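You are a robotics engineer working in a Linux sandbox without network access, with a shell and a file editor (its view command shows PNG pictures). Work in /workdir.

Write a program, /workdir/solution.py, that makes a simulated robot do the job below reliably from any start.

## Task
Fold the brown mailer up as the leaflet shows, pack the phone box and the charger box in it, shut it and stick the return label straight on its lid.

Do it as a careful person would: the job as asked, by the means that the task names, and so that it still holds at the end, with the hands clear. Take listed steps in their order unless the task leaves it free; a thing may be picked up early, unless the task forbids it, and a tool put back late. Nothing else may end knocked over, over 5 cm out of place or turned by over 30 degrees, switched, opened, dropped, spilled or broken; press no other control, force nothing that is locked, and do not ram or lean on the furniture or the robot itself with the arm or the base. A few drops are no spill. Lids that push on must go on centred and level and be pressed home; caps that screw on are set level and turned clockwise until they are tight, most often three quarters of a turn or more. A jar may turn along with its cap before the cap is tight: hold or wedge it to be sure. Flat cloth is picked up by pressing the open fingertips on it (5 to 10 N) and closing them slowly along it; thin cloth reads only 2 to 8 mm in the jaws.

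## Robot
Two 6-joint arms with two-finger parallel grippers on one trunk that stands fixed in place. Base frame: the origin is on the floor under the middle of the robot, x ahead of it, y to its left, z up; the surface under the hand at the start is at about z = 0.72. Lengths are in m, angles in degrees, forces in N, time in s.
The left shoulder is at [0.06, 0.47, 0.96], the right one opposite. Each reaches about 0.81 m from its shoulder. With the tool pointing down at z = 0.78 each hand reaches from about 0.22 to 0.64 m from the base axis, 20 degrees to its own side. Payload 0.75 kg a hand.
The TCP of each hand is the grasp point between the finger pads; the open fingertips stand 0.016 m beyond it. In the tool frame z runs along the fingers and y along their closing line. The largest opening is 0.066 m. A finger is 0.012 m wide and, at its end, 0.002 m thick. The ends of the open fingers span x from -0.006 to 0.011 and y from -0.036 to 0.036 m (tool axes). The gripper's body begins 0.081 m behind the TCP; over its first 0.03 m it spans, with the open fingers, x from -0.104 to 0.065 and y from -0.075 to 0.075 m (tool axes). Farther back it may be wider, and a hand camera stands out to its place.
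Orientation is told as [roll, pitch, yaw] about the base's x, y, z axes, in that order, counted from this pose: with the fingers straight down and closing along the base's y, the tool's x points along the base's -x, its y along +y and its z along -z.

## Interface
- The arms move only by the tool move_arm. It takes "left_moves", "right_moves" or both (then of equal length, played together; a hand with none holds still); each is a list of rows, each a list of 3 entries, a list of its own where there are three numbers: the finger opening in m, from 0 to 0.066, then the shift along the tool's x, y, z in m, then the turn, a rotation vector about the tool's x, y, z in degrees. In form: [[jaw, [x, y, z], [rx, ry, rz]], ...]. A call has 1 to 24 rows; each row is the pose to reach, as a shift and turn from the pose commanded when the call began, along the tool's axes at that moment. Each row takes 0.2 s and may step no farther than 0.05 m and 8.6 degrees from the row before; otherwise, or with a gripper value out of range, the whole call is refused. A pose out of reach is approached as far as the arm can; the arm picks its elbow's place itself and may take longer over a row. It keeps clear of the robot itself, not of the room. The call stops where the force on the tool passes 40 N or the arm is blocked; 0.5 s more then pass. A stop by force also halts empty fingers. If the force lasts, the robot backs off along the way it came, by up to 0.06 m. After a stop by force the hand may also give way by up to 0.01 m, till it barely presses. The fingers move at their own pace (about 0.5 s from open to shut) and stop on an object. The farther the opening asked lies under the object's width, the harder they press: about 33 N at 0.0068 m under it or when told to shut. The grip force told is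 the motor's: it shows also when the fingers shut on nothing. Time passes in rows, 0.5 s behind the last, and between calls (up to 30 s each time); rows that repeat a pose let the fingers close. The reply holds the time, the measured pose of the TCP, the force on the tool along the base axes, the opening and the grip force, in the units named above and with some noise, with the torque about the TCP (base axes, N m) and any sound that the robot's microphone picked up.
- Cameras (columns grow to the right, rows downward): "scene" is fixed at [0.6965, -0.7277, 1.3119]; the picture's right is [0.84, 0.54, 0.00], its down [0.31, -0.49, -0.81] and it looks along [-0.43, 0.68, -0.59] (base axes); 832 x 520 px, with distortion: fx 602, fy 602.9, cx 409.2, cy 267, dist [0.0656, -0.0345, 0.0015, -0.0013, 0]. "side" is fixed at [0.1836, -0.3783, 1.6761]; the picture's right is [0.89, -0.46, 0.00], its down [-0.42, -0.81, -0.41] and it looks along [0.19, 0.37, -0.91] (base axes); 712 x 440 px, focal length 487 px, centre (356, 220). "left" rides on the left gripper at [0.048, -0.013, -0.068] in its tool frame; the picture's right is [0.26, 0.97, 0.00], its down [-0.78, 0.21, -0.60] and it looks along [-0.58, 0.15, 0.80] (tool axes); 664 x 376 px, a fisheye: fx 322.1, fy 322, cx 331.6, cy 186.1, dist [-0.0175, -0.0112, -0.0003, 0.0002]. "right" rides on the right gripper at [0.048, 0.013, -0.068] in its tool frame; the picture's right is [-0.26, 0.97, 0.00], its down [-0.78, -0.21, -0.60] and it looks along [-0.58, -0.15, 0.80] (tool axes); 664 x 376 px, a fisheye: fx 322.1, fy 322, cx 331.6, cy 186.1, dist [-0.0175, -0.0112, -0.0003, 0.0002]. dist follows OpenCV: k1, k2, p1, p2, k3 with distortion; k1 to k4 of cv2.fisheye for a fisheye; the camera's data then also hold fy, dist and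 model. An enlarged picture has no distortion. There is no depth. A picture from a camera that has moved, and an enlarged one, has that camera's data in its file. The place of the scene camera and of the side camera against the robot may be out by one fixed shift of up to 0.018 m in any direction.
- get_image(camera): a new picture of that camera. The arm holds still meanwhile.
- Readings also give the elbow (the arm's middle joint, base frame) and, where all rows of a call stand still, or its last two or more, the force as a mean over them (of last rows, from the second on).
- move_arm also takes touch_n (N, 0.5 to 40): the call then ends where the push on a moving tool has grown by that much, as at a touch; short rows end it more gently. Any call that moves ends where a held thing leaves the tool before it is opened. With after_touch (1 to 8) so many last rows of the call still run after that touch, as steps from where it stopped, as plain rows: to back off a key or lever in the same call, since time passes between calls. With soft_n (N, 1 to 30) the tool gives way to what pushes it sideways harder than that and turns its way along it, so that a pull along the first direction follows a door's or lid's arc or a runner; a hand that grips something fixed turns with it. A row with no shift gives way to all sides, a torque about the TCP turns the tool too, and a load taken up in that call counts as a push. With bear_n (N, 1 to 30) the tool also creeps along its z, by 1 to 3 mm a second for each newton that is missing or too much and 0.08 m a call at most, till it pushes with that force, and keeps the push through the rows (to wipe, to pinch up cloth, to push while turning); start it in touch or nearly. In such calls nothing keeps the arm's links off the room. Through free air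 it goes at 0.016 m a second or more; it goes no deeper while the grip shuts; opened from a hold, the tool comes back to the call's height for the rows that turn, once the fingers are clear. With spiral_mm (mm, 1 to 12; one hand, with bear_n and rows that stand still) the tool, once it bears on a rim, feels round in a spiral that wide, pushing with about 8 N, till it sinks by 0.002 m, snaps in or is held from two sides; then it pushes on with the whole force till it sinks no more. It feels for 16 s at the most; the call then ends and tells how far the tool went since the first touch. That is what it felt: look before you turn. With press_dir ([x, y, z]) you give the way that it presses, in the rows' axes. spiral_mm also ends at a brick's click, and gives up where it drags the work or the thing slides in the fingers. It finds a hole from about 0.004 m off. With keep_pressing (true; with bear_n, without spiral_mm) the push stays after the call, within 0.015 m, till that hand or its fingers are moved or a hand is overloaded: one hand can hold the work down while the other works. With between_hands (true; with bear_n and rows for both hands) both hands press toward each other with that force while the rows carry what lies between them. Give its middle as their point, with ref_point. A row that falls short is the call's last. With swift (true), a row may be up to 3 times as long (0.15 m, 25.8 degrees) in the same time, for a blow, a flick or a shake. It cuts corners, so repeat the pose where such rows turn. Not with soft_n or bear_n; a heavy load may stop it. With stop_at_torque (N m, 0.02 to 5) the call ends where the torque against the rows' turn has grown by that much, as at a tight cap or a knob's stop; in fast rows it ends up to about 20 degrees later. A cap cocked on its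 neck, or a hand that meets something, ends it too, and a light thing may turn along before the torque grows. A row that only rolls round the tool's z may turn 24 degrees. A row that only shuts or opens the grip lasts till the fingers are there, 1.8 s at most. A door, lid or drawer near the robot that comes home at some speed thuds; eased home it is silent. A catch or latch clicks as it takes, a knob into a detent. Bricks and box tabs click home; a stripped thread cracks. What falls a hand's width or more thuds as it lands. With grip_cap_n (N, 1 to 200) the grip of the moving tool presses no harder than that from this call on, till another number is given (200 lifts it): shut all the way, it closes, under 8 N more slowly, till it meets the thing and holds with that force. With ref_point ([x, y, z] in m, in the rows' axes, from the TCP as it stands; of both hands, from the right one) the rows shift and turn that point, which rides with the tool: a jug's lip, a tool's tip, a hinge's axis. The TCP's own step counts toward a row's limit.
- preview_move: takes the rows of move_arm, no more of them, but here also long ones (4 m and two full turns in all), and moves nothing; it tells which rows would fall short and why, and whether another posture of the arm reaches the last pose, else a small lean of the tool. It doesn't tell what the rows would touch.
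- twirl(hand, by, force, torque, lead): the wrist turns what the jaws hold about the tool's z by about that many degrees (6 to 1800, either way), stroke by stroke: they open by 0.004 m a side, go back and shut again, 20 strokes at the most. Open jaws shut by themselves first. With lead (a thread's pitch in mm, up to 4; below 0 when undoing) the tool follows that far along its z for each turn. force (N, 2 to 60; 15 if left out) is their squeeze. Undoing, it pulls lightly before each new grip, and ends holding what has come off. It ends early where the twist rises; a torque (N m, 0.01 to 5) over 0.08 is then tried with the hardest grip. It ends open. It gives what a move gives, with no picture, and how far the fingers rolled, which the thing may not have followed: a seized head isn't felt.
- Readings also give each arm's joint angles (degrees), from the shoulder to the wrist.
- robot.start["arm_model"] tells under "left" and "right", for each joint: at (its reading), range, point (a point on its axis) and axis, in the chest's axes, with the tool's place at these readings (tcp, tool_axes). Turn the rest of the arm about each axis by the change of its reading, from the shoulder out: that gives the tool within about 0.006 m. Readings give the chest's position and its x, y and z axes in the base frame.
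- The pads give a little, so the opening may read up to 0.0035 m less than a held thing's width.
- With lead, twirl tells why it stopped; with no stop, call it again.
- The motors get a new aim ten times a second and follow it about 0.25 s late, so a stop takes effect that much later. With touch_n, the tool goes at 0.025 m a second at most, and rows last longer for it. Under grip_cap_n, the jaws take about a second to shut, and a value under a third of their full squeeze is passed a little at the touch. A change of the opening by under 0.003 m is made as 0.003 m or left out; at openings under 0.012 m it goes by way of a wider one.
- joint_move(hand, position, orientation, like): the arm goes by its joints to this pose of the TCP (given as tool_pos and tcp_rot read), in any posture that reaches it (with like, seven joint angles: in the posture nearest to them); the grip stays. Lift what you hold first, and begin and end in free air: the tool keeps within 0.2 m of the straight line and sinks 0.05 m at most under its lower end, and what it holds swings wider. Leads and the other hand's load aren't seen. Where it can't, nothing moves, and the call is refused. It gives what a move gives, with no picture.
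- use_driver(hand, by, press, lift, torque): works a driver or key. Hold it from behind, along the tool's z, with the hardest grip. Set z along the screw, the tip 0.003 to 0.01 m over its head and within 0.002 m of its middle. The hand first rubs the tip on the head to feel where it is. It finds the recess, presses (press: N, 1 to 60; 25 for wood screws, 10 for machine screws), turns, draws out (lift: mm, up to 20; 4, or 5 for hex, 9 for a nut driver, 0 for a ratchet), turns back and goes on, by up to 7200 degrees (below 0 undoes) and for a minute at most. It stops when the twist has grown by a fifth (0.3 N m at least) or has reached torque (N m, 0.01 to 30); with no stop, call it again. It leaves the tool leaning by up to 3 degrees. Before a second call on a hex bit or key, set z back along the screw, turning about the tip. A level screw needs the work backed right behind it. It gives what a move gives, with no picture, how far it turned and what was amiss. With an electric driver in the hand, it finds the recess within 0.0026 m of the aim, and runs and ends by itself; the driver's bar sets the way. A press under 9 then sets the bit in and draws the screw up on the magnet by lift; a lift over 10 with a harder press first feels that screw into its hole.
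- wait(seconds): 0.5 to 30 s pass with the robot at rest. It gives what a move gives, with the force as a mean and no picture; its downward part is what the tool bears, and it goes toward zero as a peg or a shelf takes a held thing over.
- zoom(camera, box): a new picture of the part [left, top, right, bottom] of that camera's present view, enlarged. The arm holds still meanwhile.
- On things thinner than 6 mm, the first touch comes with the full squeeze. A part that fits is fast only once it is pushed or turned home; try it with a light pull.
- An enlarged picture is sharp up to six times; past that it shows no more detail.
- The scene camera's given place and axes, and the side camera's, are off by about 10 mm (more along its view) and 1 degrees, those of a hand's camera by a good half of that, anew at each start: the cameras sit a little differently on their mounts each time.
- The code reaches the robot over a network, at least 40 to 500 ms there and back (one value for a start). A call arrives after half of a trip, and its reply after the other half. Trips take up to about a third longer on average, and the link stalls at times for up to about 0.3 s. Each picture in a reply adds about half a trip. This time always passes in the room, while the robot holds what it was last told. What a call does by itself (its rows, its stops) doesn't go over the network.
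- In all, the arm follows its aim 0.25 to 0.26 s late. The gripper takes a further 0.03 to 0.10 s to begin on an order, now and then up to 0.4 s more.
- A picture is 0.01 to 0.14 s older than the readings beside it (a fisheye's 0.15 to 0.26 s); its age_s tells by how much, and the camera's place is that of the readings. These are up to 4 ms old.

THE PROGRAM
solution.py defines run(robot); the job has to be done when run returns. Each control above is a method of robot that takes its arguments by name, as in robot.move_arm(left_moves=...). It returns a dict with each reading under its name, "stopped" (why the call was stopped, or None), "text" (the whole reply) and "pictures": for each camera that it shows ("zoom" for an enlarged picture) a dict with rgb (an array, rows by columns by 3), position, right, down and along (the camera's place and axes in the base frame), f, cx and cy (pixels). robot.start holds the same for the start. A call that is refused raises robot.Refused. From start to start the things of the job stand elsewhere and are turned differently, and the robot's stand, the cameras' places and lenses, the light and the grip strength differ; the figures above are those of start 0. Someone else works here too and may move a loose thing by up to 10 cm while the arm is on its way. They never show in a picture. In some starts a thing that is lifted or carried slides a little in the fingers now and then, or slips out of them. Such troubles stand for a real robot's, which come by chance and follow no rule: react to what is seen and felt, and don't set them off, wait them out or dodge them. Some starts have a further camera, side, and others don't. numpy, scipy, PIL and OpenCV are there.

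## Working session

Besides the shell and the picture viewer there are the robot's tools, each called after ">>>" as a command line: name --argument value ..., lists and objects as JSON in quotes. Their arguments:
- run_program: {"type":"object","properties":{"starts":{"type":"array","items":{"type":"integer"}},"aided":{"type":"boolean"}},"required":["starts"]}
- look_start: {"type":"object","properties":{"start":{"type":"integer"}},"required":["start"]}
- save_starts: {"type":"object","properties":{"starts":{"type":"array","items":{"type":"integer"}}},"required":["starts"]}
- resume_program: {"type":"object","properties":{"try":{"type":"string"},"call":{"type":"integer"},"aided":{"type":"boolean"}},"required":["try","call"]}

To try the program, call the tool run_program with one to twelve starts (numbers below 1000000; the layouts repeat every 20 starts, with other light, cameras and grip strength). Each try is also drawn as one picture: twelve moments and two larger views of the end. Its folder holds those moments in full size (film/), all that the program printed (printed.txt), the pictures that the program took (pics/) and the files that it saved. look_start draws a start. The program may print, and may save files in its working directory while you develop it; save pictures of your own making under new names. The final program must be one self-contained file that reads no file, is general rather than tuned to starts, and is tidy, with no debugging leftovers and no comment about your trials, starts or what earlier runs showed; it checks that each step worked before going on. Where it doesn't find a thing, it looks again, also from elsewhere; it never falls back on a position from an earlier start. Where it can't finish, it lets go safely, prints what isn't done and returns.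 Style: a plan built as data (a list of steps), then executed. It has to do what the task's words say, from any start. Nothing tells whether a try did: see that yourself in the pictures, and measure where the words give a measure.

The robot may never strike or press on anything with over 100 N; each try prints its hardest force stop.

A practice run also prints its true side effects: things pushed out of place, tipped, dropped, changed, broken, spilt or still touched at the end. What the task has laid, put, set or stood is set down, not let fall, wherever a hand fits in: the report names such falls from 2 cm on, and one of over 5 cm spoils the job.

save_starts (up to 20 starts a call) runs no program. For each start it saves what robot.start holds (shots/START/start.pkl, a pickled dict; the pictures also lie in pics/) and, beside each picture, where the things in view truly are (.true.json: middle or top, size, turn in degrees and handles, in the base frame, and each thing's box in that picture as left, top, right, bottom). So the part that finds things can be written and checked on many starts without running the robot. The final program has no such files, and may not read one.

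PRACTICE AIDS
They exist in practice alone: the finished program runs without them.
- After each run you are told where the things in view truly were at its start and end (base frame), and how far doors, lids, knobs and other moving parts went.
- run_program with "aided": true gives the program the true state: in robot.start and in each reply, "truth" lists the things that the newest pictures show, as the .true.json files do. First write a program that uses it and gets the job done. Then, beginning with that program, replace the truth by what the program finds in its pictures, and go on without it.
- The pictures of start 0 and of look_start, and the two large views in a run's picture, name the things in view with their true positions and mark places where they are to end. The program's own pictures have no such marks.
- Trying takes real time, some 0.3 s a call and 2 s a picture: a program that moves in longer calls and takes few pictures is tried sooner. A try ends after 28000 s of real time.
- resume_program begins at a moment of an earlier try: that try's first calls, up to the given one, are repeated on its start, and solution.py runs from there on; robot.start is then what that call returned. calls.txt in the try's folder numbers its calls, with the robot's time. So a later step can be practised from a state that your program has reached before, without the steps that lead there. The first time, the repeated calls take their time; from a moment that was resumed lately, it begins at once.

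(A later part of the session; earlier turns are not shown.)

```bash
cd /workdir/src; cat f_strokes.py
```

```text
# ---------------------------------------------------------------- strokes

class Way:
    """A waypoint of the left hand in the mailer's frame; the right hand takes its mirror image.

    The tip of one finger (1 or -1; 0 for the middle between them) lies at p when the fingers
    are jaw apart. grip is the opening asked for, and push the force that the tip is to exert.
    """

    def __init__(self, p, R, jaw=0, finger=0, grip=None, push=(0, 0, 0)):
        self.p, self.R, self.jaw, self.finger = np.array(p, float), R, jaw, finger
        self.grip, self.push = jaw if grip is None else grip, push

    def but(self, shift=(0, 0, 0), back=0, jaw=None, **changes):
        """The same waypoint without its push, shifted, drawn back along the fingers or otherwise changed."""
        way = Way(self.p + shift - back * self.R[:, 2], self.R, self.jaw, self.finger, self.grip)
        if jaw is not None:
            way.jaw = way.grip = jaw
        vars(way).update(changes)
        return way

    def offset(self, side):
        return TIP + [0, side * self.finger * (self.jaw / 2 + 1) / 1e3, 0]

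    def pose(self, side):
        M = np.diag([1., side, 1.])
        return at_tip(M @ self.p / 1e3, M @ self.R @ M, self.offset(side))


Move = namedtuple('Move', 'who verb ways options')
OWN, OTHER, BOTH = (1,), (-1,), (1, -1)
LOOKOUT = Way((0, 250, 170), lean(0, 0, 270), 66)
BYPASS = 245                                # a box in the hand passes the wings this far to the left
HOLD_FLAT = {'front': Way((35, 25, 2.8), lean(0, 25, 90), 50), 'back': Way((0, 207, 2.8), lean(0, 9, 90), 50)}
HOLD_BASE = Way((-12, 25, 3.2), lean(-4, 22, 200))
HOLD_WALL = Way((-15, 93.5, 61.5), lean(0, 36))


def move(verb, *ways, who=OWN, **options):
    return [Move(who, verb, ways, options)]


def perch(way):
    """Where a hand turns to a waypoint's orientation, clear of everything."""
    return Way((-15, 195, 145), way.R, way.grip)


def reach(*ways, who=OWN, flip=False):
    return (move('turn', perch(ways[0]), who=who, flip=flip)
            + move('go', *ways, who=who, step=25, hold=1) + move('settle', who=who))


def leave(*ways, who=OWN):
    return move('go', *ways, perch(ways[-1]), who=who, step=30) + move('relax', who=who)


def press(way, force, who=OWN):
    stroke = reach(way.but((0, 10, 95)), way.but((0, 0, 7)), who=who) + move('go', way, who=who, step=4)
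    for share in range(7, force, 7) or [force]:
        stroke += move('go', way.but(push=(0, 0, -share)), who=who, hold=1) + move('ground', who=who)
    return stroke + move('go', way.but(push=(0, 0, -force)), who=who, hold=1) + move('arrive', who=who, within=8)


def release(way, who=OWN):
    return move('go', way, way.but((0, 0, 12)), who=who, step=10) + leave(way.but((0, 10, 95)), who=who)


def held(stroke, hold, force):
    """A stroke during which the other hand holds the mailer down."""
    return stroke[:1] + press(hold, force, OTHER) + stroke[1:] + release(hold, OTHER)


def mirrored(stroke):
    return [step._replace(who=tuple(-w for w in step.who)) for step in stroke]


def on_panel(name, point, **angles):
    """A point of the flat blank, and its panel's axes, with the mailer folded to these angles."""
    frame = fold(angles)[name]
    return apply(frame, point), frame[:3, :3]


def tow_by_notches(*slopes):
    """Slide the flat blank with a fingertip in each notch between the back ears and the wings."""
    enter, part = [], []
    for who, slope in zip((OWN, OTHER), slopes):
        mouth = Way((122, 123, 0), lean(0, slope, 270))
        deep = mouth.but((-5.5, -21, 1.2), push=(0, 0, -1))
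        enter += press(mouth, 3, who) + move('go', mouth.but((0, 0, 1.2), push=deep.push), deep, who=who, step=4, hold=1)
        part += release(deep.but((1, 4, 2)), who)
    return enter + move('tow', who=BOTH, squeeze=3, down=1.5, step=4, turn=1.5) + part


def tow_by_wall(angle, slope):
    """Slide the mailer by its front wall."""
    p, R = on_panel('front', (-100, 45, 0), front=angle)
    free = Way(p, R @ tool((-np.cos(rad(slope)), np.sin(rad(slope)), 0), UP), 30)
    grip = free.but(jaw=0)
    return (reach(free.but(back=70), free.but(back=22)) + move('go', free, step=8, hold=1) + move('go', grip, hold=4)
            + move('feel', least=0.5, most=6) + move('go', grip.but((0, 0, 2))) + move('tow', step=7, turn=2)
            + move('settle') + move('go', free, hold=3) + leave(free.but(back=70)))


def tow_by_corners(slope):
    """Slide the folded mailer with the fingers of each hand astride one of two opposite corners."""
    enter, part = [], []
    for who, end in ((OWN, 1), (OTHER, -1)):
        outward = np.array([end, 1, 0]) / np.sqrt(2)
        astride = Way((58 * end, 99.5, 45) - 9 * outward, lean(0, slope, 270 - 45 * end), 34)
        free = astride.but(22 * outward)
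        enter += reach(free.but((0, 25, 70)), free, who=who) + move('go', astride, who=who, step=5, hold=1)
        part += move('go', free, who=who, step=8) + leave(free.but((0, 25, 70)), who=who)
    return enter + move('tow', who=BOTH, squeeze=6, step=5, turn=1.5) + part


def tow_options(angles):
    """The (stroke, side) options for towing the mailer as it is folded, the best one first."""
    if angles['lid'] > 30:
        return [(tow_by_corners(slope), side) for slope in (25, 35) for side in (1, -1)]
    if angles['front'] > 60:
        return [(tow_by_wall(angles['front'], slope), side) for slope in (8, 24) for side in (1, -1)]
    return [(tow_by_notches(*slopes), 1) for slopes in ((6, 6), (0, 18), (18, 0), (18, 18))]


def pinch_stroke(u, edge, top=30, spin=0):
    """One fingertip bears on the card while the other takes a flap by its edge and raises it."""
    finger = 1 if spin else -1
    ways = [Way((u, edge - 62, CARD), lean(0, -a, spin), 61 - 5 * (a / 50) ** 2, finger, push=(0, 0, -9))
            for a in (-2.4, 0, 3, 7, 12, 18, 24, 30, 36) if a <= top]
    end = ways[-1].but(jaw=66)
    return (press(ways[0].but(jaw=66), 9) + move('pinch', *ways)
            + move('go', end.but((0, 0, 12)), step=5, grip_cap_n=200) + leave(end.but((0, 15, 90))))


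# The wall's angle, its ear's bend, and how far the hand is turned toward the wall's top.
WALL_KEYS = {'front': ((45, 36, 26), (70, 20, 42), (90, 0, 47), (105, -7, 47), (120, -13, 47),
                       (135, -18, 47), (152, -26, 47), (164, -33, 47)),
             'back': ((45, 26, 24), (70, 12, 30), (90, 0, 30), (105, -5, 30), (120, -12, 30),
                      (135, -19, 30), (152, -28, 30))}


def ear_grip(wall, angle, bend, turn):
    sign = 1 if wall == 'back' else -1
    wrist = np.array([sign * np.sin(rad(turn)), np.cos(rad(turn)), 0])
    p, R = on_panel(wall + '_earL', np.array([sign * 86, 120, -2.4]) - 6 * wrist,
                    **{wall: angle, wall + '_earL': bend})
    return Way(p, R @ tool(wrist, -UP), 3, 1, grip=0, push=(0, 0, min(0, 90 - angle) / 15))


def take_flat_wall(wall, turn):
    """Slide a finger under a wall's raised ear, grip the ear and start the wall upward."""
    grip = ear_grip(wall, 0, 46, turn)
    out = unit(-grip.R[:, 2] * [1, 1, 0])
    under = [Way(grip.p * [1, 1, 0] + out * d + UP * z, grip.R, 66, 1) for d, z in ((43, 4.5), (35, 2.5), (5, 4))]
    rising = ear_grip(wall, 20, 44 if wall == 'front' else 39, turn + (WALL_KEYS[wall][0][2] - turn) / 3)
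    return (reach(under[0].but((0, 0, 60)), under[0], flip=wall == 'back') + move('go', *under[1:], step=8)
            + move('go', grip.but(grip=3), step=5) + move('go', grip, hold=3) + move('feel', least=0.5, most=6),
            move('go', rising, *[ear_grip(wall, *key) for key in WALL_KEYS[wall][:2]], step=8, turn=5))


def take_standing_wall(wall, angle, bend):
    """Grip the ear of a wall that is part of the way up."""
    grip = ear_grip(wall, angle, bend, WALL_KEYS[wall][1][2])
    open_ = grip.but(jaw=36, finger=0)
    return (reach(open_.but(back=50), open_, flip=wall == 'back') + move('go', grip, hold=4)
            + move('feel', least=0.5, most=6), [])


def wall_stroke(wall, take, rise):
    """Take a wall by its ear, bend it well past upright and let the crease set."""
    over = [ear_grip(wall, *key) for key in WALL_KEYS[wall][2:]]
    free = over[0].but(jaw=30, finger=0)
    return held(take + rise + move('go', *over, step=8, turn=5, hold=2) + move('dwell', seconds=30)
                + move('go', *over[-2::-1], step=8, turn=6) + move('go', free, hold=2) + leave(free.but(back=50)),
                HOLD_FLAT[wall], 12)


# The sweeping fingertip (u, v, z) and the opening, on the way in and on the way out.
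EAR_KEYS = {'back': (((60, 131, 26, 8), (41, 127, 29, 22), (28, 116, 33, 38), (22, 100, 37, 47), (23, 86, 33, 47),
                      (30, 74, 26, 35), (40, 66, 22, 24), (47, 65, 21, 16)),
                     ((43, 65, 21, 16), (37, 66, 22, 21), (27, 74, 24, 29), (21, 84, 26, 32), (21, 94, 28, 46))),
            'front': (((62, 131, 22, 8), (41, 127, 26, 22), (28, 116, 31, 38), (22, 100, 36, 48), (23, 86, 33, 48),
                       (30, 74, 26, 33), (41, 67, 22, 18), (48, 65, 22, 11)),
                      ((41, 65, 22, 11), (34, 67, 22, 18), (26, 74, 24, 26), (21, 84, 26, 31), (21, 94, 28, 46)))}


def ear_stroke(wall, angle, bend):
    """One finger sweeps an ear round and squeezes it to its wall; the other backs the wall."""
    sign = 1 if wall == 'back' else -1
    corner = on_panel(wall + '_earL', (sign * 100, 146.5, 0), **{wall: angle, wall + '_earL': min(bend, 0)})[0]

    def way(u, v, z, jaw, slant=0.):
        wrist = (slant - 0.24, 0.8, 0.55) if wall == 'back' else (slant, 0.7, 0.7)
        return Way((sign * u, v, z), tool(wrist, np.array([1., 0, 0])), jaw, -sign)

    inward, outward = EAR_KEYS[wall]
    first = way(max(abs(corner[0]), 58) + 23, 134, 28, 4, 0.16)
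    return (reach(first.but(back=50), first, flip=True)
            + move('go', way(*inward[0], 0.07), *[way(*key) for key in inward[1:]], step=10, hold=2)
            + move('go', *[way(*key) for key in outward], step=12) + leave(way(*outward[-1]).but(back=70)))


# The rolling fingertip (v, z), the hand's lean, the opening, and the force outward and downward.
ROLL_KEYS = {'over': ((172, 64, 42, 54, 0, 0), (145, 60, 42, 54, 0, 0), (117, 73, 42, 54, 0, 0), (89, 74, 38, 54, 0, 2)),
             'crease': ((81, 66, 30, 50, 0, 6), (80, 56, 22, 44, 0, 9)),
             'down': ((73, 54, 20, 42, 0, 4), (67, 46, 15, 38, 0, 4), (67, 34, 10, 32, 0, 5), (71, 23, 3, 30, 1, 2),
                      (80, 21, -2, 26, 3, -4))}


def side_stroke():
    """Lift a side from underneath, roll its inner wall over, and squeeze and draw it into the slots."""
    u, R = -28, lean(8, 45, 180)
    under = [Way((u, v, z), R, 50, -1) for v, z in ((232, 4.5), (226, 2.5), (206, 4))]
    lift = [Way((u, 98 + r * np.cos(rad(a)), r * np.sin(rad(a))), R, 50, -1)
            for a, r in ((15, 105), (35, 103), (55, 102), (75, 100), (95, 97), (112, 92), (122, 88))]
    over, crease, down = ([Way((u, v, z), lean(9, slope, 180), jaw, 1, push=(0, out, -force))
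                           for v, z, slope, jaw, out, force in keys] for keys in ROLL_KEYS.values())

    def squeeze(slope, z, force, grip=0):
        return Way((u, 90, z), lean(9, slope, 180), 8.4, 1, grip=grip, push=(0, 0, -force))

    free = Way((u, 78, 19), lean(9, 0, 180), 36, 1)
    return (reach(under[0].but((0, 0, 60)), under[0], flip=True) + move('go', *under[1:], step=5)
            + move('go', *lift, step=15, hold=1) + move('go', *lift[-2:2:-1], step=20)
            + move('go', lift[3].but(back=50), over[0].but(back=10), over[0], hold=1) + move('go', *over[1:], step=10)
            + move('go', *crease, step=5, hold=1) + move('dwell', seconds=10)
            + move('go', *down, step=6, hold=1) + move('go', squeeze(1, 23, -4), step=4, hold=3)
            + move('rock', squeeze(-2, 24, -2, 24), squeeze(-2, 25, -3), squeeze(7, 25, -3), squeeze(1, 24, -2), width=9.6)
            + move('go', squeeze(-2, 18, 9), hold=3, grip_cap_n=10) + move('go', squeeze(-2, 18, 9, 12), hold=2)
            + move('go', free, step=4, hold=2, grip_cap_n=200)
            + leave(free.but((0, 0, 75)), free.but((0, 40, 100), R=R)))


def seat_stroke(force=25):
    """Press on a rolled wall so that its tabs click home."""
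    way = Way((-24, 89.5, 62), lean(-6, 3, 270))
    return press(way, force) + move('dwell', seconds=1) + release(way)


def pick_ways(R):
    """In a frame under a box's middle: where the hand's camera sees the box, and where the hand grips it."""
    return Way(18 * UP - R @ (-47, 0, 99), R, 66), Way((0, 0, 4 + 33 * abs(R[2, 1])), R, 66)


def holding(width):
    return move('feel', least=width - 6, most=width + 4)


def pick_stroke(R, width):
    """Grip a box that lies on the table, and lift it."""
    above, way = pick_ways(R)
    return (move('go', above, way.but((0, 0, 30)), step=20, hold=1) + move('settle') + move('go', way, step=8, hold=1)
            + move('arrive', within=11) + move('settle') + move('go', way.but(grip=0), hold=4) + holding(width)
            + move('go', way.but((0, 0, 30), grip=0), above.but(grip=0), step=15, hold=1) + holding(width))


def draw_stroke(slope, distance=70):
    """Press on a box and draw it nearer, in a frame under its middle that points away from the shoulder."""
    way = Way((0, 0, 18), lean(-slope))
    bearing = way.but(push=(0, 0, -4))
    return (move('turn', way.but((-60, 0, 120)), flip=False) + move('go', way.but((0, 0, 12)), step=15, hold=1)
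            + move('settle') + move('go', way, bearing, step=4, hold=1)
            + move('go', way.but((-distance, 0, 0), push=bearing.push), step=6, hold=1)
            + move('go', way.but((-distance, 0, 12)), way.but((-distance, 0, 120)), step=12) + move('relax'))


def return_stroke(R, beside):
    """Set the box in the hand back where it was taken from."""
    above, way = pick_ways(R)
    return (move('turn', beside.but(grip=0), flip=False) + move('go', above.but(grip=0), way.but((0, 0, 30), grip=0))
            + move('go', way.but((0, 0, 2), grip=0), step=6, hold=1) + move('go', way, hold=3)
            + move('go', way.but((0, 0, 30)), above, beside))


def put_stroke(way):
    """Set the box in the hand down inside the mailer."""
    beside, above = (way.but(p=np.array(p, float)) for p in ((-30, BYPASS, 110), (-20, 0, 110)))
    opening = way.jaw + 6
    free = way.but(jaw=opening)
    return (move('turn', beside, flip=False) + holding(way.jaw) + move('go', above, way.but(back=65), step=15, hold=1)
            + move('arrive', within=14) + move('settle') + holding(way.jaw)
            + move('go', way.but(back=12), step=8, hold=1) + move('arrive', within=14) + move('settle')
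            + move('go', way, step=3, hold=1) + move('go', free, hold=3) + move('go', free.but(back=60), step=10)
            + move('go', above.but(jaw=opening), beside.but(jaw=opening), step=30) + move('relax'))


# For each box: where it is put, gripped across its width or, turned by a quarter, across its length.
PUTS = {'phone': [Way((8, 0, 10), lean(-12, 0, 270), 58, grip=0)],
        'charger': [Way((-3, 0, 25), lean(-5, 0, 270), 40, grip=0), Way((2, 0, 26), lean(-9, 0, 270), 56, grip=0)]}


def wing_grip(lid, wing, jaw=3, grip=0):
    p, R = on_panel('wingL', (195.3, 115.2, 0), back=88, lid=lid, wingL=wing)
    return Way(p, R @ tool((np.cos(rad(8)), np.sin(rad(8)), 0), -UP), jaw, grip=grip)


def on_lid(lid, R, r=92, v=20):
    return Way(on_panel('lid', (115.3 + r, v, -2.5), back=91, lid=lid)[0], R)


def wing_stroke(lid=0, left=0, right=0):
    """Fold both wings in, and lower the lid until the side walls hold them."""
    off, downward = wing_grip(48, 93, 16, 16), [on_lid(a, lean(8, 28, 270)) for a in (48, 58, 68, 78, 88)]

    def take(who, wing):
        open_ = wing_grip(lid, wing, 50, 50)
        return (move('turn', open_.but((0, 25, 0), back=90), who=who, flip=False)
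                + move('go', open_.but(back=30), open_, who=who, step=15, hold=1) + move('settle', who=who)
                + move('go', wing_grip(lid, wing), who=who, hold=5) + move('feel', who=who, least=0.5, most=6))

    def let_go(who):
        return (move('go', off, who=who, hold=2) + move('go', off.but(back=25), who=who, step=10)
                + move('go', off.but((0, 25, 50), back=25), who=who, step=20) + move('relax', who=who))

    inward = [wing_grip(0, a) for a in range(16, 97, 16) if a > min(left, right, 90)]
    return (take(OWN, left) + take(OTHER, right) + move('go', *inward, who=BOTH, step=8, turn=6, hold=1)
            + move('go', *[wing_grip(a, 96) for a in range(8, 49, 8)], who=BOTH, step=8, turn=4, hold=2)
            + let_go(OWN) + move('go', downward[0].but((5, 90, 60)), downward[0].but((15, 0, 15)), step=20, hold=1)
            + move('go', downward[0], step=6, hold=1) + let_go(OTHER)
            + move('go', off.but((0, 110, 60), back=25), who=OTHER) + press(HOLD_WALL, 15, OTHER)
            + move('go', *downward[1:], downward[-1].but(push=(0, 0, -4)), step=6, hold=2) + move('dwell', seconds=5)
            + move('go', downward[3], downward[1], step=8) + leave(downward[1].but((0, 10, 60)))
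            + release(HOLD_WALL, OTHER))


def tuck_grip(lid, tuck, jaw=3, grip=0):
    p, R = on_panel('tuck', (253.1, 72, 0), back=91, lid=lid, tuck=tuck)
    return Way(p, R @ tool((0, 1, 0), UP), jaw, grip=grip)


def crease_stroke(lid=65, tuck=0, dwell=8):
    """Take the tuck flap from the side and bend it past square."""
    open_, free = tuck_grip(lid, tuck, 44, 44), tuck_grip(44, 62, 14, 14)
    keys = [key for key in ((54, 22), (44, 45), (37, 68), (34, 90), (34, 110)) if key[1] > tuck + 10]
    return (reach(open_.but((0, 0, 25), back=70), open_.but(back=30), open_, flip=True)
            + move('go', tuck_grip(lid, tuck), hold=5) + move('feel', least=0.5, most=6)
            + move('go', *[tuck_grip(*key) for key in keys], step=6, turn=5, hold=1) + move('dwell', seconds=dwell)
            + move('go', tuck_grip(40, 80), tuck_grip(44, 62), step=6, turn=5) + move('go', free, hold=3)
            + move('go', free.but(back=25), step=8) + leave(free.but((0, 0, 25), back=70)))


def corner_grip(lid, tuck, jaw, s, inward, down, v=-42):
    """One fingertip on the tuck flap, s from its crease, and the other on the lid."""
    p = on_panel('tuck', (225.1 + s, v, -2.5), back=91, lid=lid, tuck=tuck)[0]
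    hinge = on_lid(lid, DOWN, 0, v).p
    d = unit(on_lid(lid, DOWN, 50, v).p - hinge)
    foot = (p - hinge) @ d
    q = hinge + d * (foot - np.sqrt(jaw ** 2 - norm(p - hinge) ** 2 + foot ** 2))
    return Way(p, lean(-deg(np.arctan2(q[2] - p[2], q[0] - p[0])), 24, 270), jaw, -1, push=(inward, 0, -down))


def tuck_stroke():
    """Squeeze the tuck flap under the lid and steer its edge in behind the front wall."""
    ways = [corner_grip(*key) for key in (
        (46, 58, 66, 40, 0, 0), (50, 76, 66, 42, 0.5, 0), (52, 92, 62, 42, 1, 0), (53, 108, 56, 40, 1.5, 0),
        (53, 122, 50, 38, 2, 0), (59, 119, 48, 33, 1.5, 1), (65, 114, 48, 28, 1, 2), (70, 108, 50, 24, 1, 4),
        (76, 101, 52, 19, 0, 5))]
    free = ways[-1].but((-8, 0, 3), jaw=66)
    return (reach(ways[0].but((0, 60, 50)), ways[0].but((0, 0, 15)))
            + move('go', *ways[:5], step=5, turn=4, hold=2) + move('settle')
            + move('go', *ways[5:], step=4, turn=3, hold=2) + move('relax')
            + move('go', free, step=5, hold=1) + leave(free.but((0, 0, 55)), free.but((0, 80, 65))))


def shut_stroke(force=15):
    """Press the lid down."""
    ways = [on_lid(a, lean(0, 14, 270), v=0) for a in (66, 70, 80, 89)]
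    return (reach(ways[0].but((0, 20, 55)), ways[0].but((0, 0, 15))) + move('go', *ways[1:], step=5, hold=1)
            + move('go', ways[-1].but(push=(0, 0, -force)), hold=3) + release(ways[-1]))


def label_grip(p, turn, slope, jaw):
    """The label's near end, at p, between fingers that lie one above the other.

    The hand is turned from the label's axis by turn, and then holds it nearer to that side.
    """
    R = ry(rad(slope)) @ rx(rad(max(0, turn - 60) / 3)) @ tool((-np.cos(rad(turn)), np.sin(rad(turn)), 0), -UP)
    return Way(np.add(p, (0, turn / 4.5, 0)), R, jaw)


def aside(way, distance):
    """A waypoint drawn back, on the level, from the label."""
    return way.but(-distance * unit(way.R[:, 2] * [1, 1, 0]))


def peel_stroke(turn, slope, flip):
    """Take the label by the end that overhangs the feeder, in a frame under the label's middle."""
    way = label_grip((-31, 0, 74), turn, slope, 28)
    before = aside(way, 26).but((0, 0, 4))
    return (move('turn', before.but((0, 0, 80)), flip=flip) + move('go', before, step=15, hold=1) + move('settle')
            + move('go', way, step=8, hold=1) + move('settle') + move('go', way.but(jaw=0), hold=5)
            + move('go', way.but((0, 0, 25), jaw=0), step=5) + move('go', way.but((0, 0, 95), jaw=0), step=15))


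def stick_stroke(turn, flip, v=22):
    """Lay the label on the lid, far end first; the other hand pins it while the fingers slide out."""
    ways = [label_grip((u, v, 61 + max(z, turn / 4.5)), turn, slope, 0) for u, z, slope in (
        (-15, 75, 38), (-15, 50, 38), (-19, 40, 37), (-24, 28, 35), (-28, 16, 33), (-30, 10, 32))]
    pin, free = Way((22, -v, 61), lean(12, 25, 270)), ways[-1].but(jaw=10)
    return (move('turn', ways[0].but((0, 0, 25)), flip=flip) + move('go', *ways[:2], step=12, hold=1) + move('settle')
            + move('go', *ways[2:], step=4, hold=1) + press(pin, 9, OTHER) + move('go', free, hold=4)
            + move('go', aside(free, 24), step=3, hold=1) + move('go', aside(free, 28).but((0, 0, 70)), step=15)
            + release(pin, OTHER))


def smooth_stroke(v=22):
    """Dab the label down all over with both fingertips."""
    dabs = [Way((0, v + across, 61), lean(0, 15, 270), jaw) for jaw, across in ((18, 15), (18, -15), (58, -15), (58, 15))]
    stroke = reach(dabs[0].but((0, 0, 60)), dabs[0].but((0, 0, 8)))
    for dab in dabs:
        stroke += move('go', dab.but((0, 0, 8)), dab, dab.but(push=(0, 0, -10)), step=6, hold=2)
        stroke += move('go', dab, dab.but((0, 0, 10)), step=8)
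    return stroke + leave(dabs[-1].but((0, 0, 70)))
```

```bash
cd /workdir/src; cat g_room.py; cat z_aided.py
```

```text
# ---------------------------------------------------------------- room for the strokes

# Solids of the hand, from (x0, x1, y0, y1) at one distance behind the fingertips to the next.
FINGER = (((-2.5, 7.5, 0, 2), 0), ((-9, 14, 1.5, 11.5), 25), ((-22, 25, 4.5, 31), 75), ((-22, 25, 6, 41), 97))
HAND_BODY = ((((-20, 20, -73, 73), 95), ((-20, 20, -73, 73), 115)),
             (((-32, 32, -32, 32), 115), ((-32, 32, -32, 32), 240)),
             (((-110, -60, -22, 22), 110), ((-110, -25, -22, 22), 155)),
             (((35, 65, -30, 30), 82), ((25, 65, -30, 30), 115)))
PLATFORM_X, PLATFORM_TOP = 0.183, 122       # the robot's own stand
FAR_X = 0.615                               # the work stays on this side of the leaflets
RIGHT_Y = -0.27                             # and on this side of the bench's right part
CARD_ALLOWANCE = 10                         # the card may come this much nearer to a thing than a hand
CELL, CELLS = 5, 241


def skin(sections, step=9):
    """Points on the surface of a solid, in the tool frame (mm)."""
    points = []
    for (a, near), (b, far) in zip(sections, sections[1:]):
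        for t in np.linspace(0, 1, int((far - near) / step) + 2):
            x0, x1, y0, y1 = np.add(a, t * np.subtract(b, a))
            corners = np.array([(x0, y0), (x1, y0), (x1, y1), (x0, y1)])
            ring = np.r_[along(corners, step)[0], np.c_[corners, np.zeros(4)]]
            points.append(ring + [0, 0, 16 - near - t * (far - near)])
    return np.vstack(points)


FINGER_SKIN, BODY_SKIN = skin(FINGER), np.vstack([skin(part) for part in HAND_BODY])


def hand_points(T, jaw):
    finger = FINGER_SKIN + [0, jaw / 2, 0]
    return apply(T, np.vstack([finger, finger * [1, -1, 1], BODY_SKIN]) / 1e3)


def card_points(angles):
    frames = fold(angles)
    return np.vstack([apply(frames[name], along(panel.outline, 8)[0]) for name, panel in PANELS.items()])


class Thing(namedtuple('Thing', 'pose size')):
    """A block: the pose of its top's middle, and its length, width and height."""

    def rim(self):
        outline = apply(self.pose, along(rectangle(*self.size[:2]), 0.012, 0)[0])
        return np.r_[outline, self.pose[None, :3, 3]][:, :2]

    def height(self):
        return (self.pose[2, 3] - TABLE) * 1e3


class Sweep:
    """The space that a stroke takes up, in the mailer's frame, and the arms' ways through it."""

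    def __init__(self, stroke, side, *shapes):
        self.card = np.vstack([np.zeros((0, 3))] + [card_points(angles) for angles in shapes])
        self.legs, points, commanded = [], [], []
        for hand in (1, -1):
            last = None
            for who, verb, ways, options in stroke:
                if hand * side not in who:
                    continue
                if verb == 'turn' or not self.legs:
                    last = None
                    self.legs.append((hand, options.get('flip', False), []))
                for way in ways:
                    T = way.pose(hand)
                    count = int(max(np.divide(apart(last[0], T), (0.012, 8)))) + 1 if last else 1
                    for t in np.arange(1, count + 1) / count:
                        at, jaw = (blend(last[0], T, t), last[1] + t * (way.jaw - last[1])) if last else (T, way.jaw)
                        points.append(hand_points(at, jaw) * 1e3)
                        commanded.append(points[-1] + UP * way.push[2])
                        if t == 1 or round(t * count) % 3 == 0:
                            self.legs[-1][2].append(at)
                    last = T, way.jaw
        self.points, self.maps = np.vstack(points), {}
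        everything = np.r_[self.card, self.points]
        raised = np.vstack(commanded + [self.card[self.card[:, 2] > 70] + (CARD_ALLOWANCE, 0, 0)])
        self.hulls = [cv2.convexHull(np.float32(np.r_[p[p[:, 2] < height, :2], [[0, 0]]]))[:, 0]
                      for p, height in ((raised, PLATFORM_TOP), (everything, 80), (everything, 18))]

    def distances(self, height):
        """A map of the distance (mm) to the nearest swept point below a height."""
        height = round(height)
        if height not in self.maps:
            maps = []
            for points in (self.card, self.points):
                cells = np.clip(points[points[:, 2] < height, :2] / CELL + CELLS / 2, 0, CELLS - 1).astype(int)
                taken = np.zeros((CELLS, CELLS), np.uint8)
                taken[cells[:, 0], cells[:, 1]] = 1
                taken = cv2.morphologyEx(taken, cv2.MORPH_CLOSE, np.ones((3, 3), np.uint8))
                for outline in cv2.findContours(taken, cv2.RETR_EXTERNAL, cv2.CHAIN_APPROX_SIMPLE)[0]:
                    cv2.fillPoly(taken, [outline], 1)
                outside, inside = (cv2.distanceTransform(m, cv2.DIST_L2, 5) for m in (1 - taken, taken))
                maps.append((np.minimum(outside, CELLS) - inside - 0.5) * CELL)
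            self.maps[height] = np.minimum(maps[0] + CARD_ALLOWANCE, maps[1])
        return self.maps[height]

    def clearance(self, places, things):
        """The gap (mm) to the nearest thing for each place (x, y, yaw) of the mailer."""
        x, y, c, s = places[:, :1], places[:, 1:2], np.cos(places[:, 2:]), np.sin(places[:, 2:])
        gap = np.full(len(places), 99.)
        for thing in things:
            dx, dy = thing.rim()[:, 0] - x, thing.rim()[:, 1] - y
            u, v = (np.clip(w * 1e3 / CELL + CELLS / 2, 0, CELLS - 1).astype(int)
                    for w in (c * dx + s * dy, c * dy - s * dx))
            gap = np.minimum(gap, self.distances(thing.height() + 9)[u, v].min(1))
        return gap

    def margins(self, places, bounds):
        """The gaps (mm) left to the robot's stand, to the far limit, and to the right and left bounds."""
        def extent(hull, axis):
            yaw = places[:, 2:] - axis * np.pi / 2
            return places[:, axis, None] * 1e3 + np.cos(yaw) * hull[:, 0] - np.sin(yaw) * hull[:, 1]

        return np.c_[extent(self.hulls[0], 0).min(1) - PLATFORM_X * 1e3, FAR_X * 1e3 - extent(self.hulls[1], 0).max(1),
                     extent(self.hulls[2], 1).min(1) - bounds[0] * 1e3, (bounds[1] - places[:, 1]) * 1e3 - 110]

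    def leeway(self, place, arms):
        """The least leeway (degrees) of the arms' joints with the mailer at this place."""
        box, least = planar(*place), 99
        for hand, flip, poses in self.legs:
            q = postures(hand, box @ poses[0])[flip]
            to_read = inv(arms[hand].error(q)) @ box
            for T in poses:
                q = ik(hand, to_read @ T, q)
                least = min(least, leeway(q))
            if least < 0:
                break
        return least


PLACES = np.array([(x, y, rad(yaw)) for x in np.arange(0.27, 0.451, 0.005)
                   for y in np.arange(-0.16, 0.241, 0.01) for yaw in range(-24, 25, 4)])


def span(places, place):
    """How far places lie from another, in mm, a degree counting as two."""
    return norm((places - place) * (1e3, 1e3, 2 * deg(1)), axis=-1)


def shortfall(value, wanted):
    """A cost that begins where a margin is less than wanted, and rises steeply once none is left."""
    return np.maximum(wanted - value, 0) + 10 * np.maximum(-value, 0)


class Planner:
    """Chooses where on the table the mailer lies for a stroke, and how it is towed there."""

    def __init__(self, arms, things, bounds, errand=None):
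        """errand holds the points that a hand passes when it fetches something."""
        self.arms, self.things, self.bounds = arms, things, bounds
        self.errand = None if errand is None else cKDTree(errand)

    def crowding(self, sweep, places):
        return (2 * shortfall(sweep.clearance(places, self.things), 22)
                + shortfall(sweep.margins(places, self.bounds), 6) @ (3, 1, 1, 1))

    def strain(self, sweep, place):
        cost = 4 * shortfall(sweep.leeway(place, self.arms), 7)
        if self.errand:
            cost += 6 * shortfall(self.errand.query(apply(planar(*place), sweep.card / 1e3))[0].min() * 1e3 - 8, 18)
        return cost

    def cost(self, sweep, place, ideal):
        return self.crowding(sweep, place[None])[0] + self.strain(sweep, place) + 0.15 * span(place, ideal)

    def tow(self, tows, start, end):
        """The cost and the index of the best way to tow the mailer from start to end."""
        path = np.linspace(start, end, 8)
        costs = []
        for sweep in tows:
            margins = sweep.margins(path, self.bounds)
            gaps = np.c_[sweep.clearance(path, self.things) - 12, margins[:, 1:]]
            costs.append(3 * np.maximum(np.minimum(gaps[0], 0) - gaps.min(0), 0).sum()
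                         + 3 * shortfall(margins[:, 0].min(), 2)
                         + 4 * shortfall(min(sweep.leeway(place, self.arms) for place in (start, end)), 3))
            if costs[-1] == 0:
                break
        return min(costs), int(np.argmin(costs))

    def best(self, sweeps, tows, now, ideal, fee, handicap):
        """The cheapest (index of the sweep, place, index of the tow, if any).

        A tow costs a fee, and each sweep a handicap more than the one before.
        """
        best = min((self.cost(sweep, now, ideal) + handicap * k, k, now, None) for k, sweep in enumerate(sweeps))
        travel = 0.15 * span(PLACES, ideal) + 0.04 * span(PLACES, now) + fee
        for k, sweep in enumerate(sweeps):
            costs = self.crowding(sweep, PLACES) + travel + handicap * k
            tried = []
            for i in np.argsort(costs):
                if costs[i] >= best[0] or len(tried) > 400:
                    break
                if any(span(PLACES[i], place) < min(excess / 4, 30) for place, excess in tried):
                    continue
                cost = costs[i] + self.strain(sweep, PLACES[i])
                if cost < best[0]:
                    extra, tow = self.tow(tows, now, PLACES[i])
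                    cost += extra
                    if cost < best[0]:
                        best = cost, k, PLACES[i], tow
                tried.append((PLACES[i], cost - best[0]))
        return best[1:]


# ---- development harness (logging only)
import pickle, glob, time, traceback, builtins
np.set_printoptions(precision=3,suppress=True,linewidth=170)
_trace=open('trace.txt','w')
def print(*a):
    line=' '.join(map(str,a)); _trace.write(line+'\n'); _trace.flush()
    if globals().get('LOUD') or line.startswith(('FAILED','DONE','real','ERROR','While','The label')): builtins.print(line[:200])
SHORT={'front wall':'front','back wall':'back','lid':'lid','tuck flap':'tuck'}
for w,s,g in(('left','L',1),('right','R',-1)):
    for a,k in(('front ear','front_ear'),('back ear','back_ear'),('lid wing','wing'),('outer wall','outer'),('wall top','top'),('inner wall','inner')): SHORT[w+' '+a]=k+s
class Spy:
    def __init__(s,robot): s.r=robot; s.Refused=robot.Refused; s.start=robot.start; s.truth={}; s.now={}; s.n=0; s.t=0; s.log=[]; s.calls=[]; s.seen(robot.start); s.told={}; s.tag=''
    def seen(s,r):
        s.t=r.get('time',s.t); now={SHORT.get(t['name'].replace('brown mailer ',''),t['name']):t for t in r.get('truth',[])}; s.now.update(now); s.truth.update(now)
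        odd=[l for l in r['text'].split('\n') if l.startswith(('stopped','heard')) or 'short' in l and 'joints allow' not in l]
        if odd: print('   !',round(s.t),re.sub(r'\(the readings.*|; the commanded.*|stopped in |the force on the tool passed its limit|, approached as far as the arm can','',' '.join(odd))[:130])
    def __getattr__(s,name):
        def call(**kw):
            r=getattr(s.r,name)(**kw); s.n+=1; s.seen(r)
            if 'left_tool_pos' in r: s.last=r; s.calls.append((s.n,name,s.tag,kw,{k:v for k,v in r.items() if k not in('pictures','truth')}))
            return r
        return call
    def angles(s): return {k:v['now'] for k,v in s.now.items() if k in PANELS}
def wrap(owner,name):
    def deco(f):
        old=owner[name] if isinstance(owner,dict) else getattr(owner,name); new=lambda *a,**k:f(old,*a,**k)
        owner.__setitem__(name,new) if isinstance(owner,dict) else setattr(owner,name,new)
    return deco
@wrap(Driver,'photos')
def _(old,self,*arms):
    s=self.robot; s.now={}; V=old(self,*arms)
    for v in V: s.log.append(dict(c=v.camera,side=v.arm.side,q=v.q,cal=v.arm.calibration,T=v.pose(),width=v.arm.width,tag=s.tag,truth=dict(s.truth),now=list(s.now),t=s.t,hand=v.arm.pose(),other=self.arms[-v.arm.side].pose()))
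    return V
_m=[0]
@wrap(Tracker,'misfit')
def _(old,self,x): _m[0]=old(self,x); return _m[0]
@wrap(Tracker,'search')
def _(old,self,x): print(f'    search (misfit {_m[0]:.3f})'); return old(self,x)
@wrap(Job,'look')
def _(old,self,**ex):
    s=self.robot; before=dict(box=self.box,angles=dict(self.angles),expected=ex,locked=set(self.locked))
    try: return old(self,**ex)
    finally:
        for e in s.log[-2:]: e.update(look=True,before=before,box=self.box,angles=dict(self.angles))
        D=inv(before['box'])@self.box; A={k:v for k,v in self.angles.items() if abs(v-s.told.get(k,0))>3.5}; s.told.update(A); T=s.angles()
        print(f'  {s.t:.0f}s #{len(s.log)-2}',' '.join(f'{k}={v:.0f}' for k,v in A.items()),'| moved',(D[:2,3]*1e3).round().astype(int),int(deg(xy_yaw(D)[2]).round()),f'm{_m[0]*100:.1f}'*int(_m[0]>0.005),*[f'{k}!{T[k]:.0f}' for k in T if abs(T[k]-self.angles[k])>7])
@wrap(Planner,'best')
def _(old,self,sweeps,*a):
    k,place,tow=old(self,sweeps,*a); w=sweeps[k]
    print(f'  plan {self.cost(w,place,a[2]):.0f} opt{k} {place[:2]} {deg(place[2]):.0f} tow={tow} gap {w.clearance(place[None],self.things)[0]:.0f} margin {w.margins(place[None],self.bounds).min():.0f} lee {w.leeway(place,self.arms):.0f}'); return k,place,tow
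@wrap(globals(),'calibrate')
def _(old,*a): r=old(*a); print('  misses',(r[1]*1e3).round(1)); return r
@wrap(globals(),'find_blank')
def _(old,*a): r=old(*a); print('  blank',xy_yaw(r[0]),f'{r[1]:.2f}'); return r
@wrap(globals(),'best_spot')
def _(old,views,name,z,middle,radius):
    r=old(views,name,z,middle,radius)
    if radius<0.2 and r[1] is not None: print(f'    in box: {name} {r[0]:.2f}',((r[1][:2,3]-middle)*1e3).round(),deg(xy_yaw(r[1])[2]).round(1))
    return r
@wrap(Job,'note')
def _(old,self,name,T):
    if name not in self.things or apart(T,self.things[name].pose)[0]>0.012: print('    seen',name,T[:2,3],deg(xy_yaw(T)[2]).round())
    old(self,name,T)
@wrap(Job,'sight_box')
def _(old,self,name): g=old(self,name); print('    grasp',round(g.cost),g.R[:,2].round(2),g.put.jaw); return g
@wrap(Job,'label_skew')
def _(old,self,v): r=old(self,v); print('    skew',r); return r
@wrap(Job,'back_off')
def _(old,self,*a,**k):
    tb=sys.exc_info()[2]
    if tb: print('    at',[(f.name,f.lineno) for f in traceback.extract_tb(tb)][1:4],f'call {self.robot.n} t {self.robot.t:.0f} #{len(self.robot.log)}'); self.drive.photos(*self.arms.values())
    old(self,*a,**k)
import sys
_settles=[]
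@wrap(Driver,'settle')
def _(old,self,arms):
    n=self.robot.n; a=[norm(x.miss())*1e3 for x in arms]; old(self,arms); b=[norm(x.miss())*1e3 for x in arms]; _settles.append((self.robot.n-n,max(a),max(b)))
    if max(b)>2.5: print(f'    settle {self.robot.t:.0f}s',np.round(a,1),np.round(b,1))
@wrap(Driver,'do_ground')
def _(old,self,arms,f):
    old(self,arms,f)
    if abs(arms[0].rise)>0.0025: print(f'    ground {self.robot.t:.0f}s {arms[0].name} {arms[0].rise*1e3:.1f}')
def checkpoint(job,i):
    s=job.robot; st=dict(i=i,cal={k:a.calibration for k,a in job.arms.items()},rows={k:tuple([a.row.command,tuple(a.row.aim),a.row.q,a.trailing,a.trim]) for k,a in job.arms.items()},things={k:tuple(t) for k,t in job.things.items()},told=s.told,
        job={k:v for k,v in vars(job).items() if k not in('robot','drive','arms','things')},t=s.t,n=s.n)
    pickle.dump(st,open(f'ck{i:02d}.pkl','wb'))
def restore(job,path):
    st=pickle.load(open(path,'rb')); s=job.robot; vars(job).update(st['job']); s.told=st['told']; job.things={k:Thing(*t) for k,t in st['things'].items()}
    for k,a in job.arms.items(): a.calibration=st['cal'][k]; c,aim,q,a.trailing,a.trim=st['rows'][k]; a.row=Row(c,Aim(*aim),q)
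    s.n+=st['n']; return st['i']
def run(robot):
    s=Spy(robot); job=Job(s); first=0; t0=time.time()
    try:
        if RESUME: first=restore(job,glob.glob(f'/workdir/runs/{RESUME[0]}*/ck{RESUME[1]:02d}.pkl')[0])
        if 'PREP' in globals(): first=PREP(job) or first
        for i,step in list(enumerate(PLAN))[first:LAST+1]:
            checkpoint(job,i); print(f'{i} {step.title} @{s.n}'); s.tag=step.title
            if not job.carry_out(step._replace(tries=min(step.tries,TRIES))): print('FAILED',step.title); job.back_off(); break
        else: checkpoint(job,min(LAST+1,len(PLAN))); print('DONE @',s.n)
    except Exception as e: print('ERROR',repr(e),[(f.name,f.lineno) for f in traceback.extract_tb(e.__traceback__)])
    print('settles',np.mean(_settles+[(0,0,0)],0).round(1)); print('real',round(time.time()-t0)); pickle.dump(s.log,open('log.pkl','wb')); pickle.dump(s.calls,open('calls.pkl','wb'))

TRACE=globals().get('TRACE')
if TRACE:
    _go=Driver.do_go; _last={}
    def traced(self,arms,frame,*ways,**o):
        s=self.robot; mode=TRACE(s,arms,ways,o)
        if not mode: return _go(self,arms,frame,*ways,**o)
        for k,w in enumerate(ways):
            try: _go(self,arms,frame,w,**{**o,'hold':o.get('hold',0) if k==len(ways)-1 else 0})
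            finally:
                if mode>1: self.photos(*[arms[0],self.arms[-arms[0].side]][:mode-1])
                A={k:v for k,v in s.angles().items() if abs(v-_last.setdefault(k,v))>1.5}; _last.update(A); out=''
                for a in arms:
                    tip=apply(inv(frame)@a.pose(),w.offset(a.side))*1e3*[1,a.side,1]; F=frame[:3,:3].T@s.last[a.name+'_contact_force']*[1,a.side,1]
                    out+=f' {a.name[0]} d{(tip-w.p).round().astype(int)} F{F.round().astype(int)} w{a.width*1e3:.1f}/{a.grip:.0f}'
                print(f'#{len(s.log)-1} {w.p.round().astype(int)}{out}',' '.join(f'{k}={v:.1f}' for k,v in A.items()))
    Driver.do_go=traced
if globals().get('LABELPICS',1):
    @wrap(Driver,'do_settle')
    def _(old,self,arms,frame):
        old(self,arms,frame)
        if 'label' in self.robot.tag and arms[0].side<0 and arms[0].width<0.002: self.photos(*self.arms.values())
```

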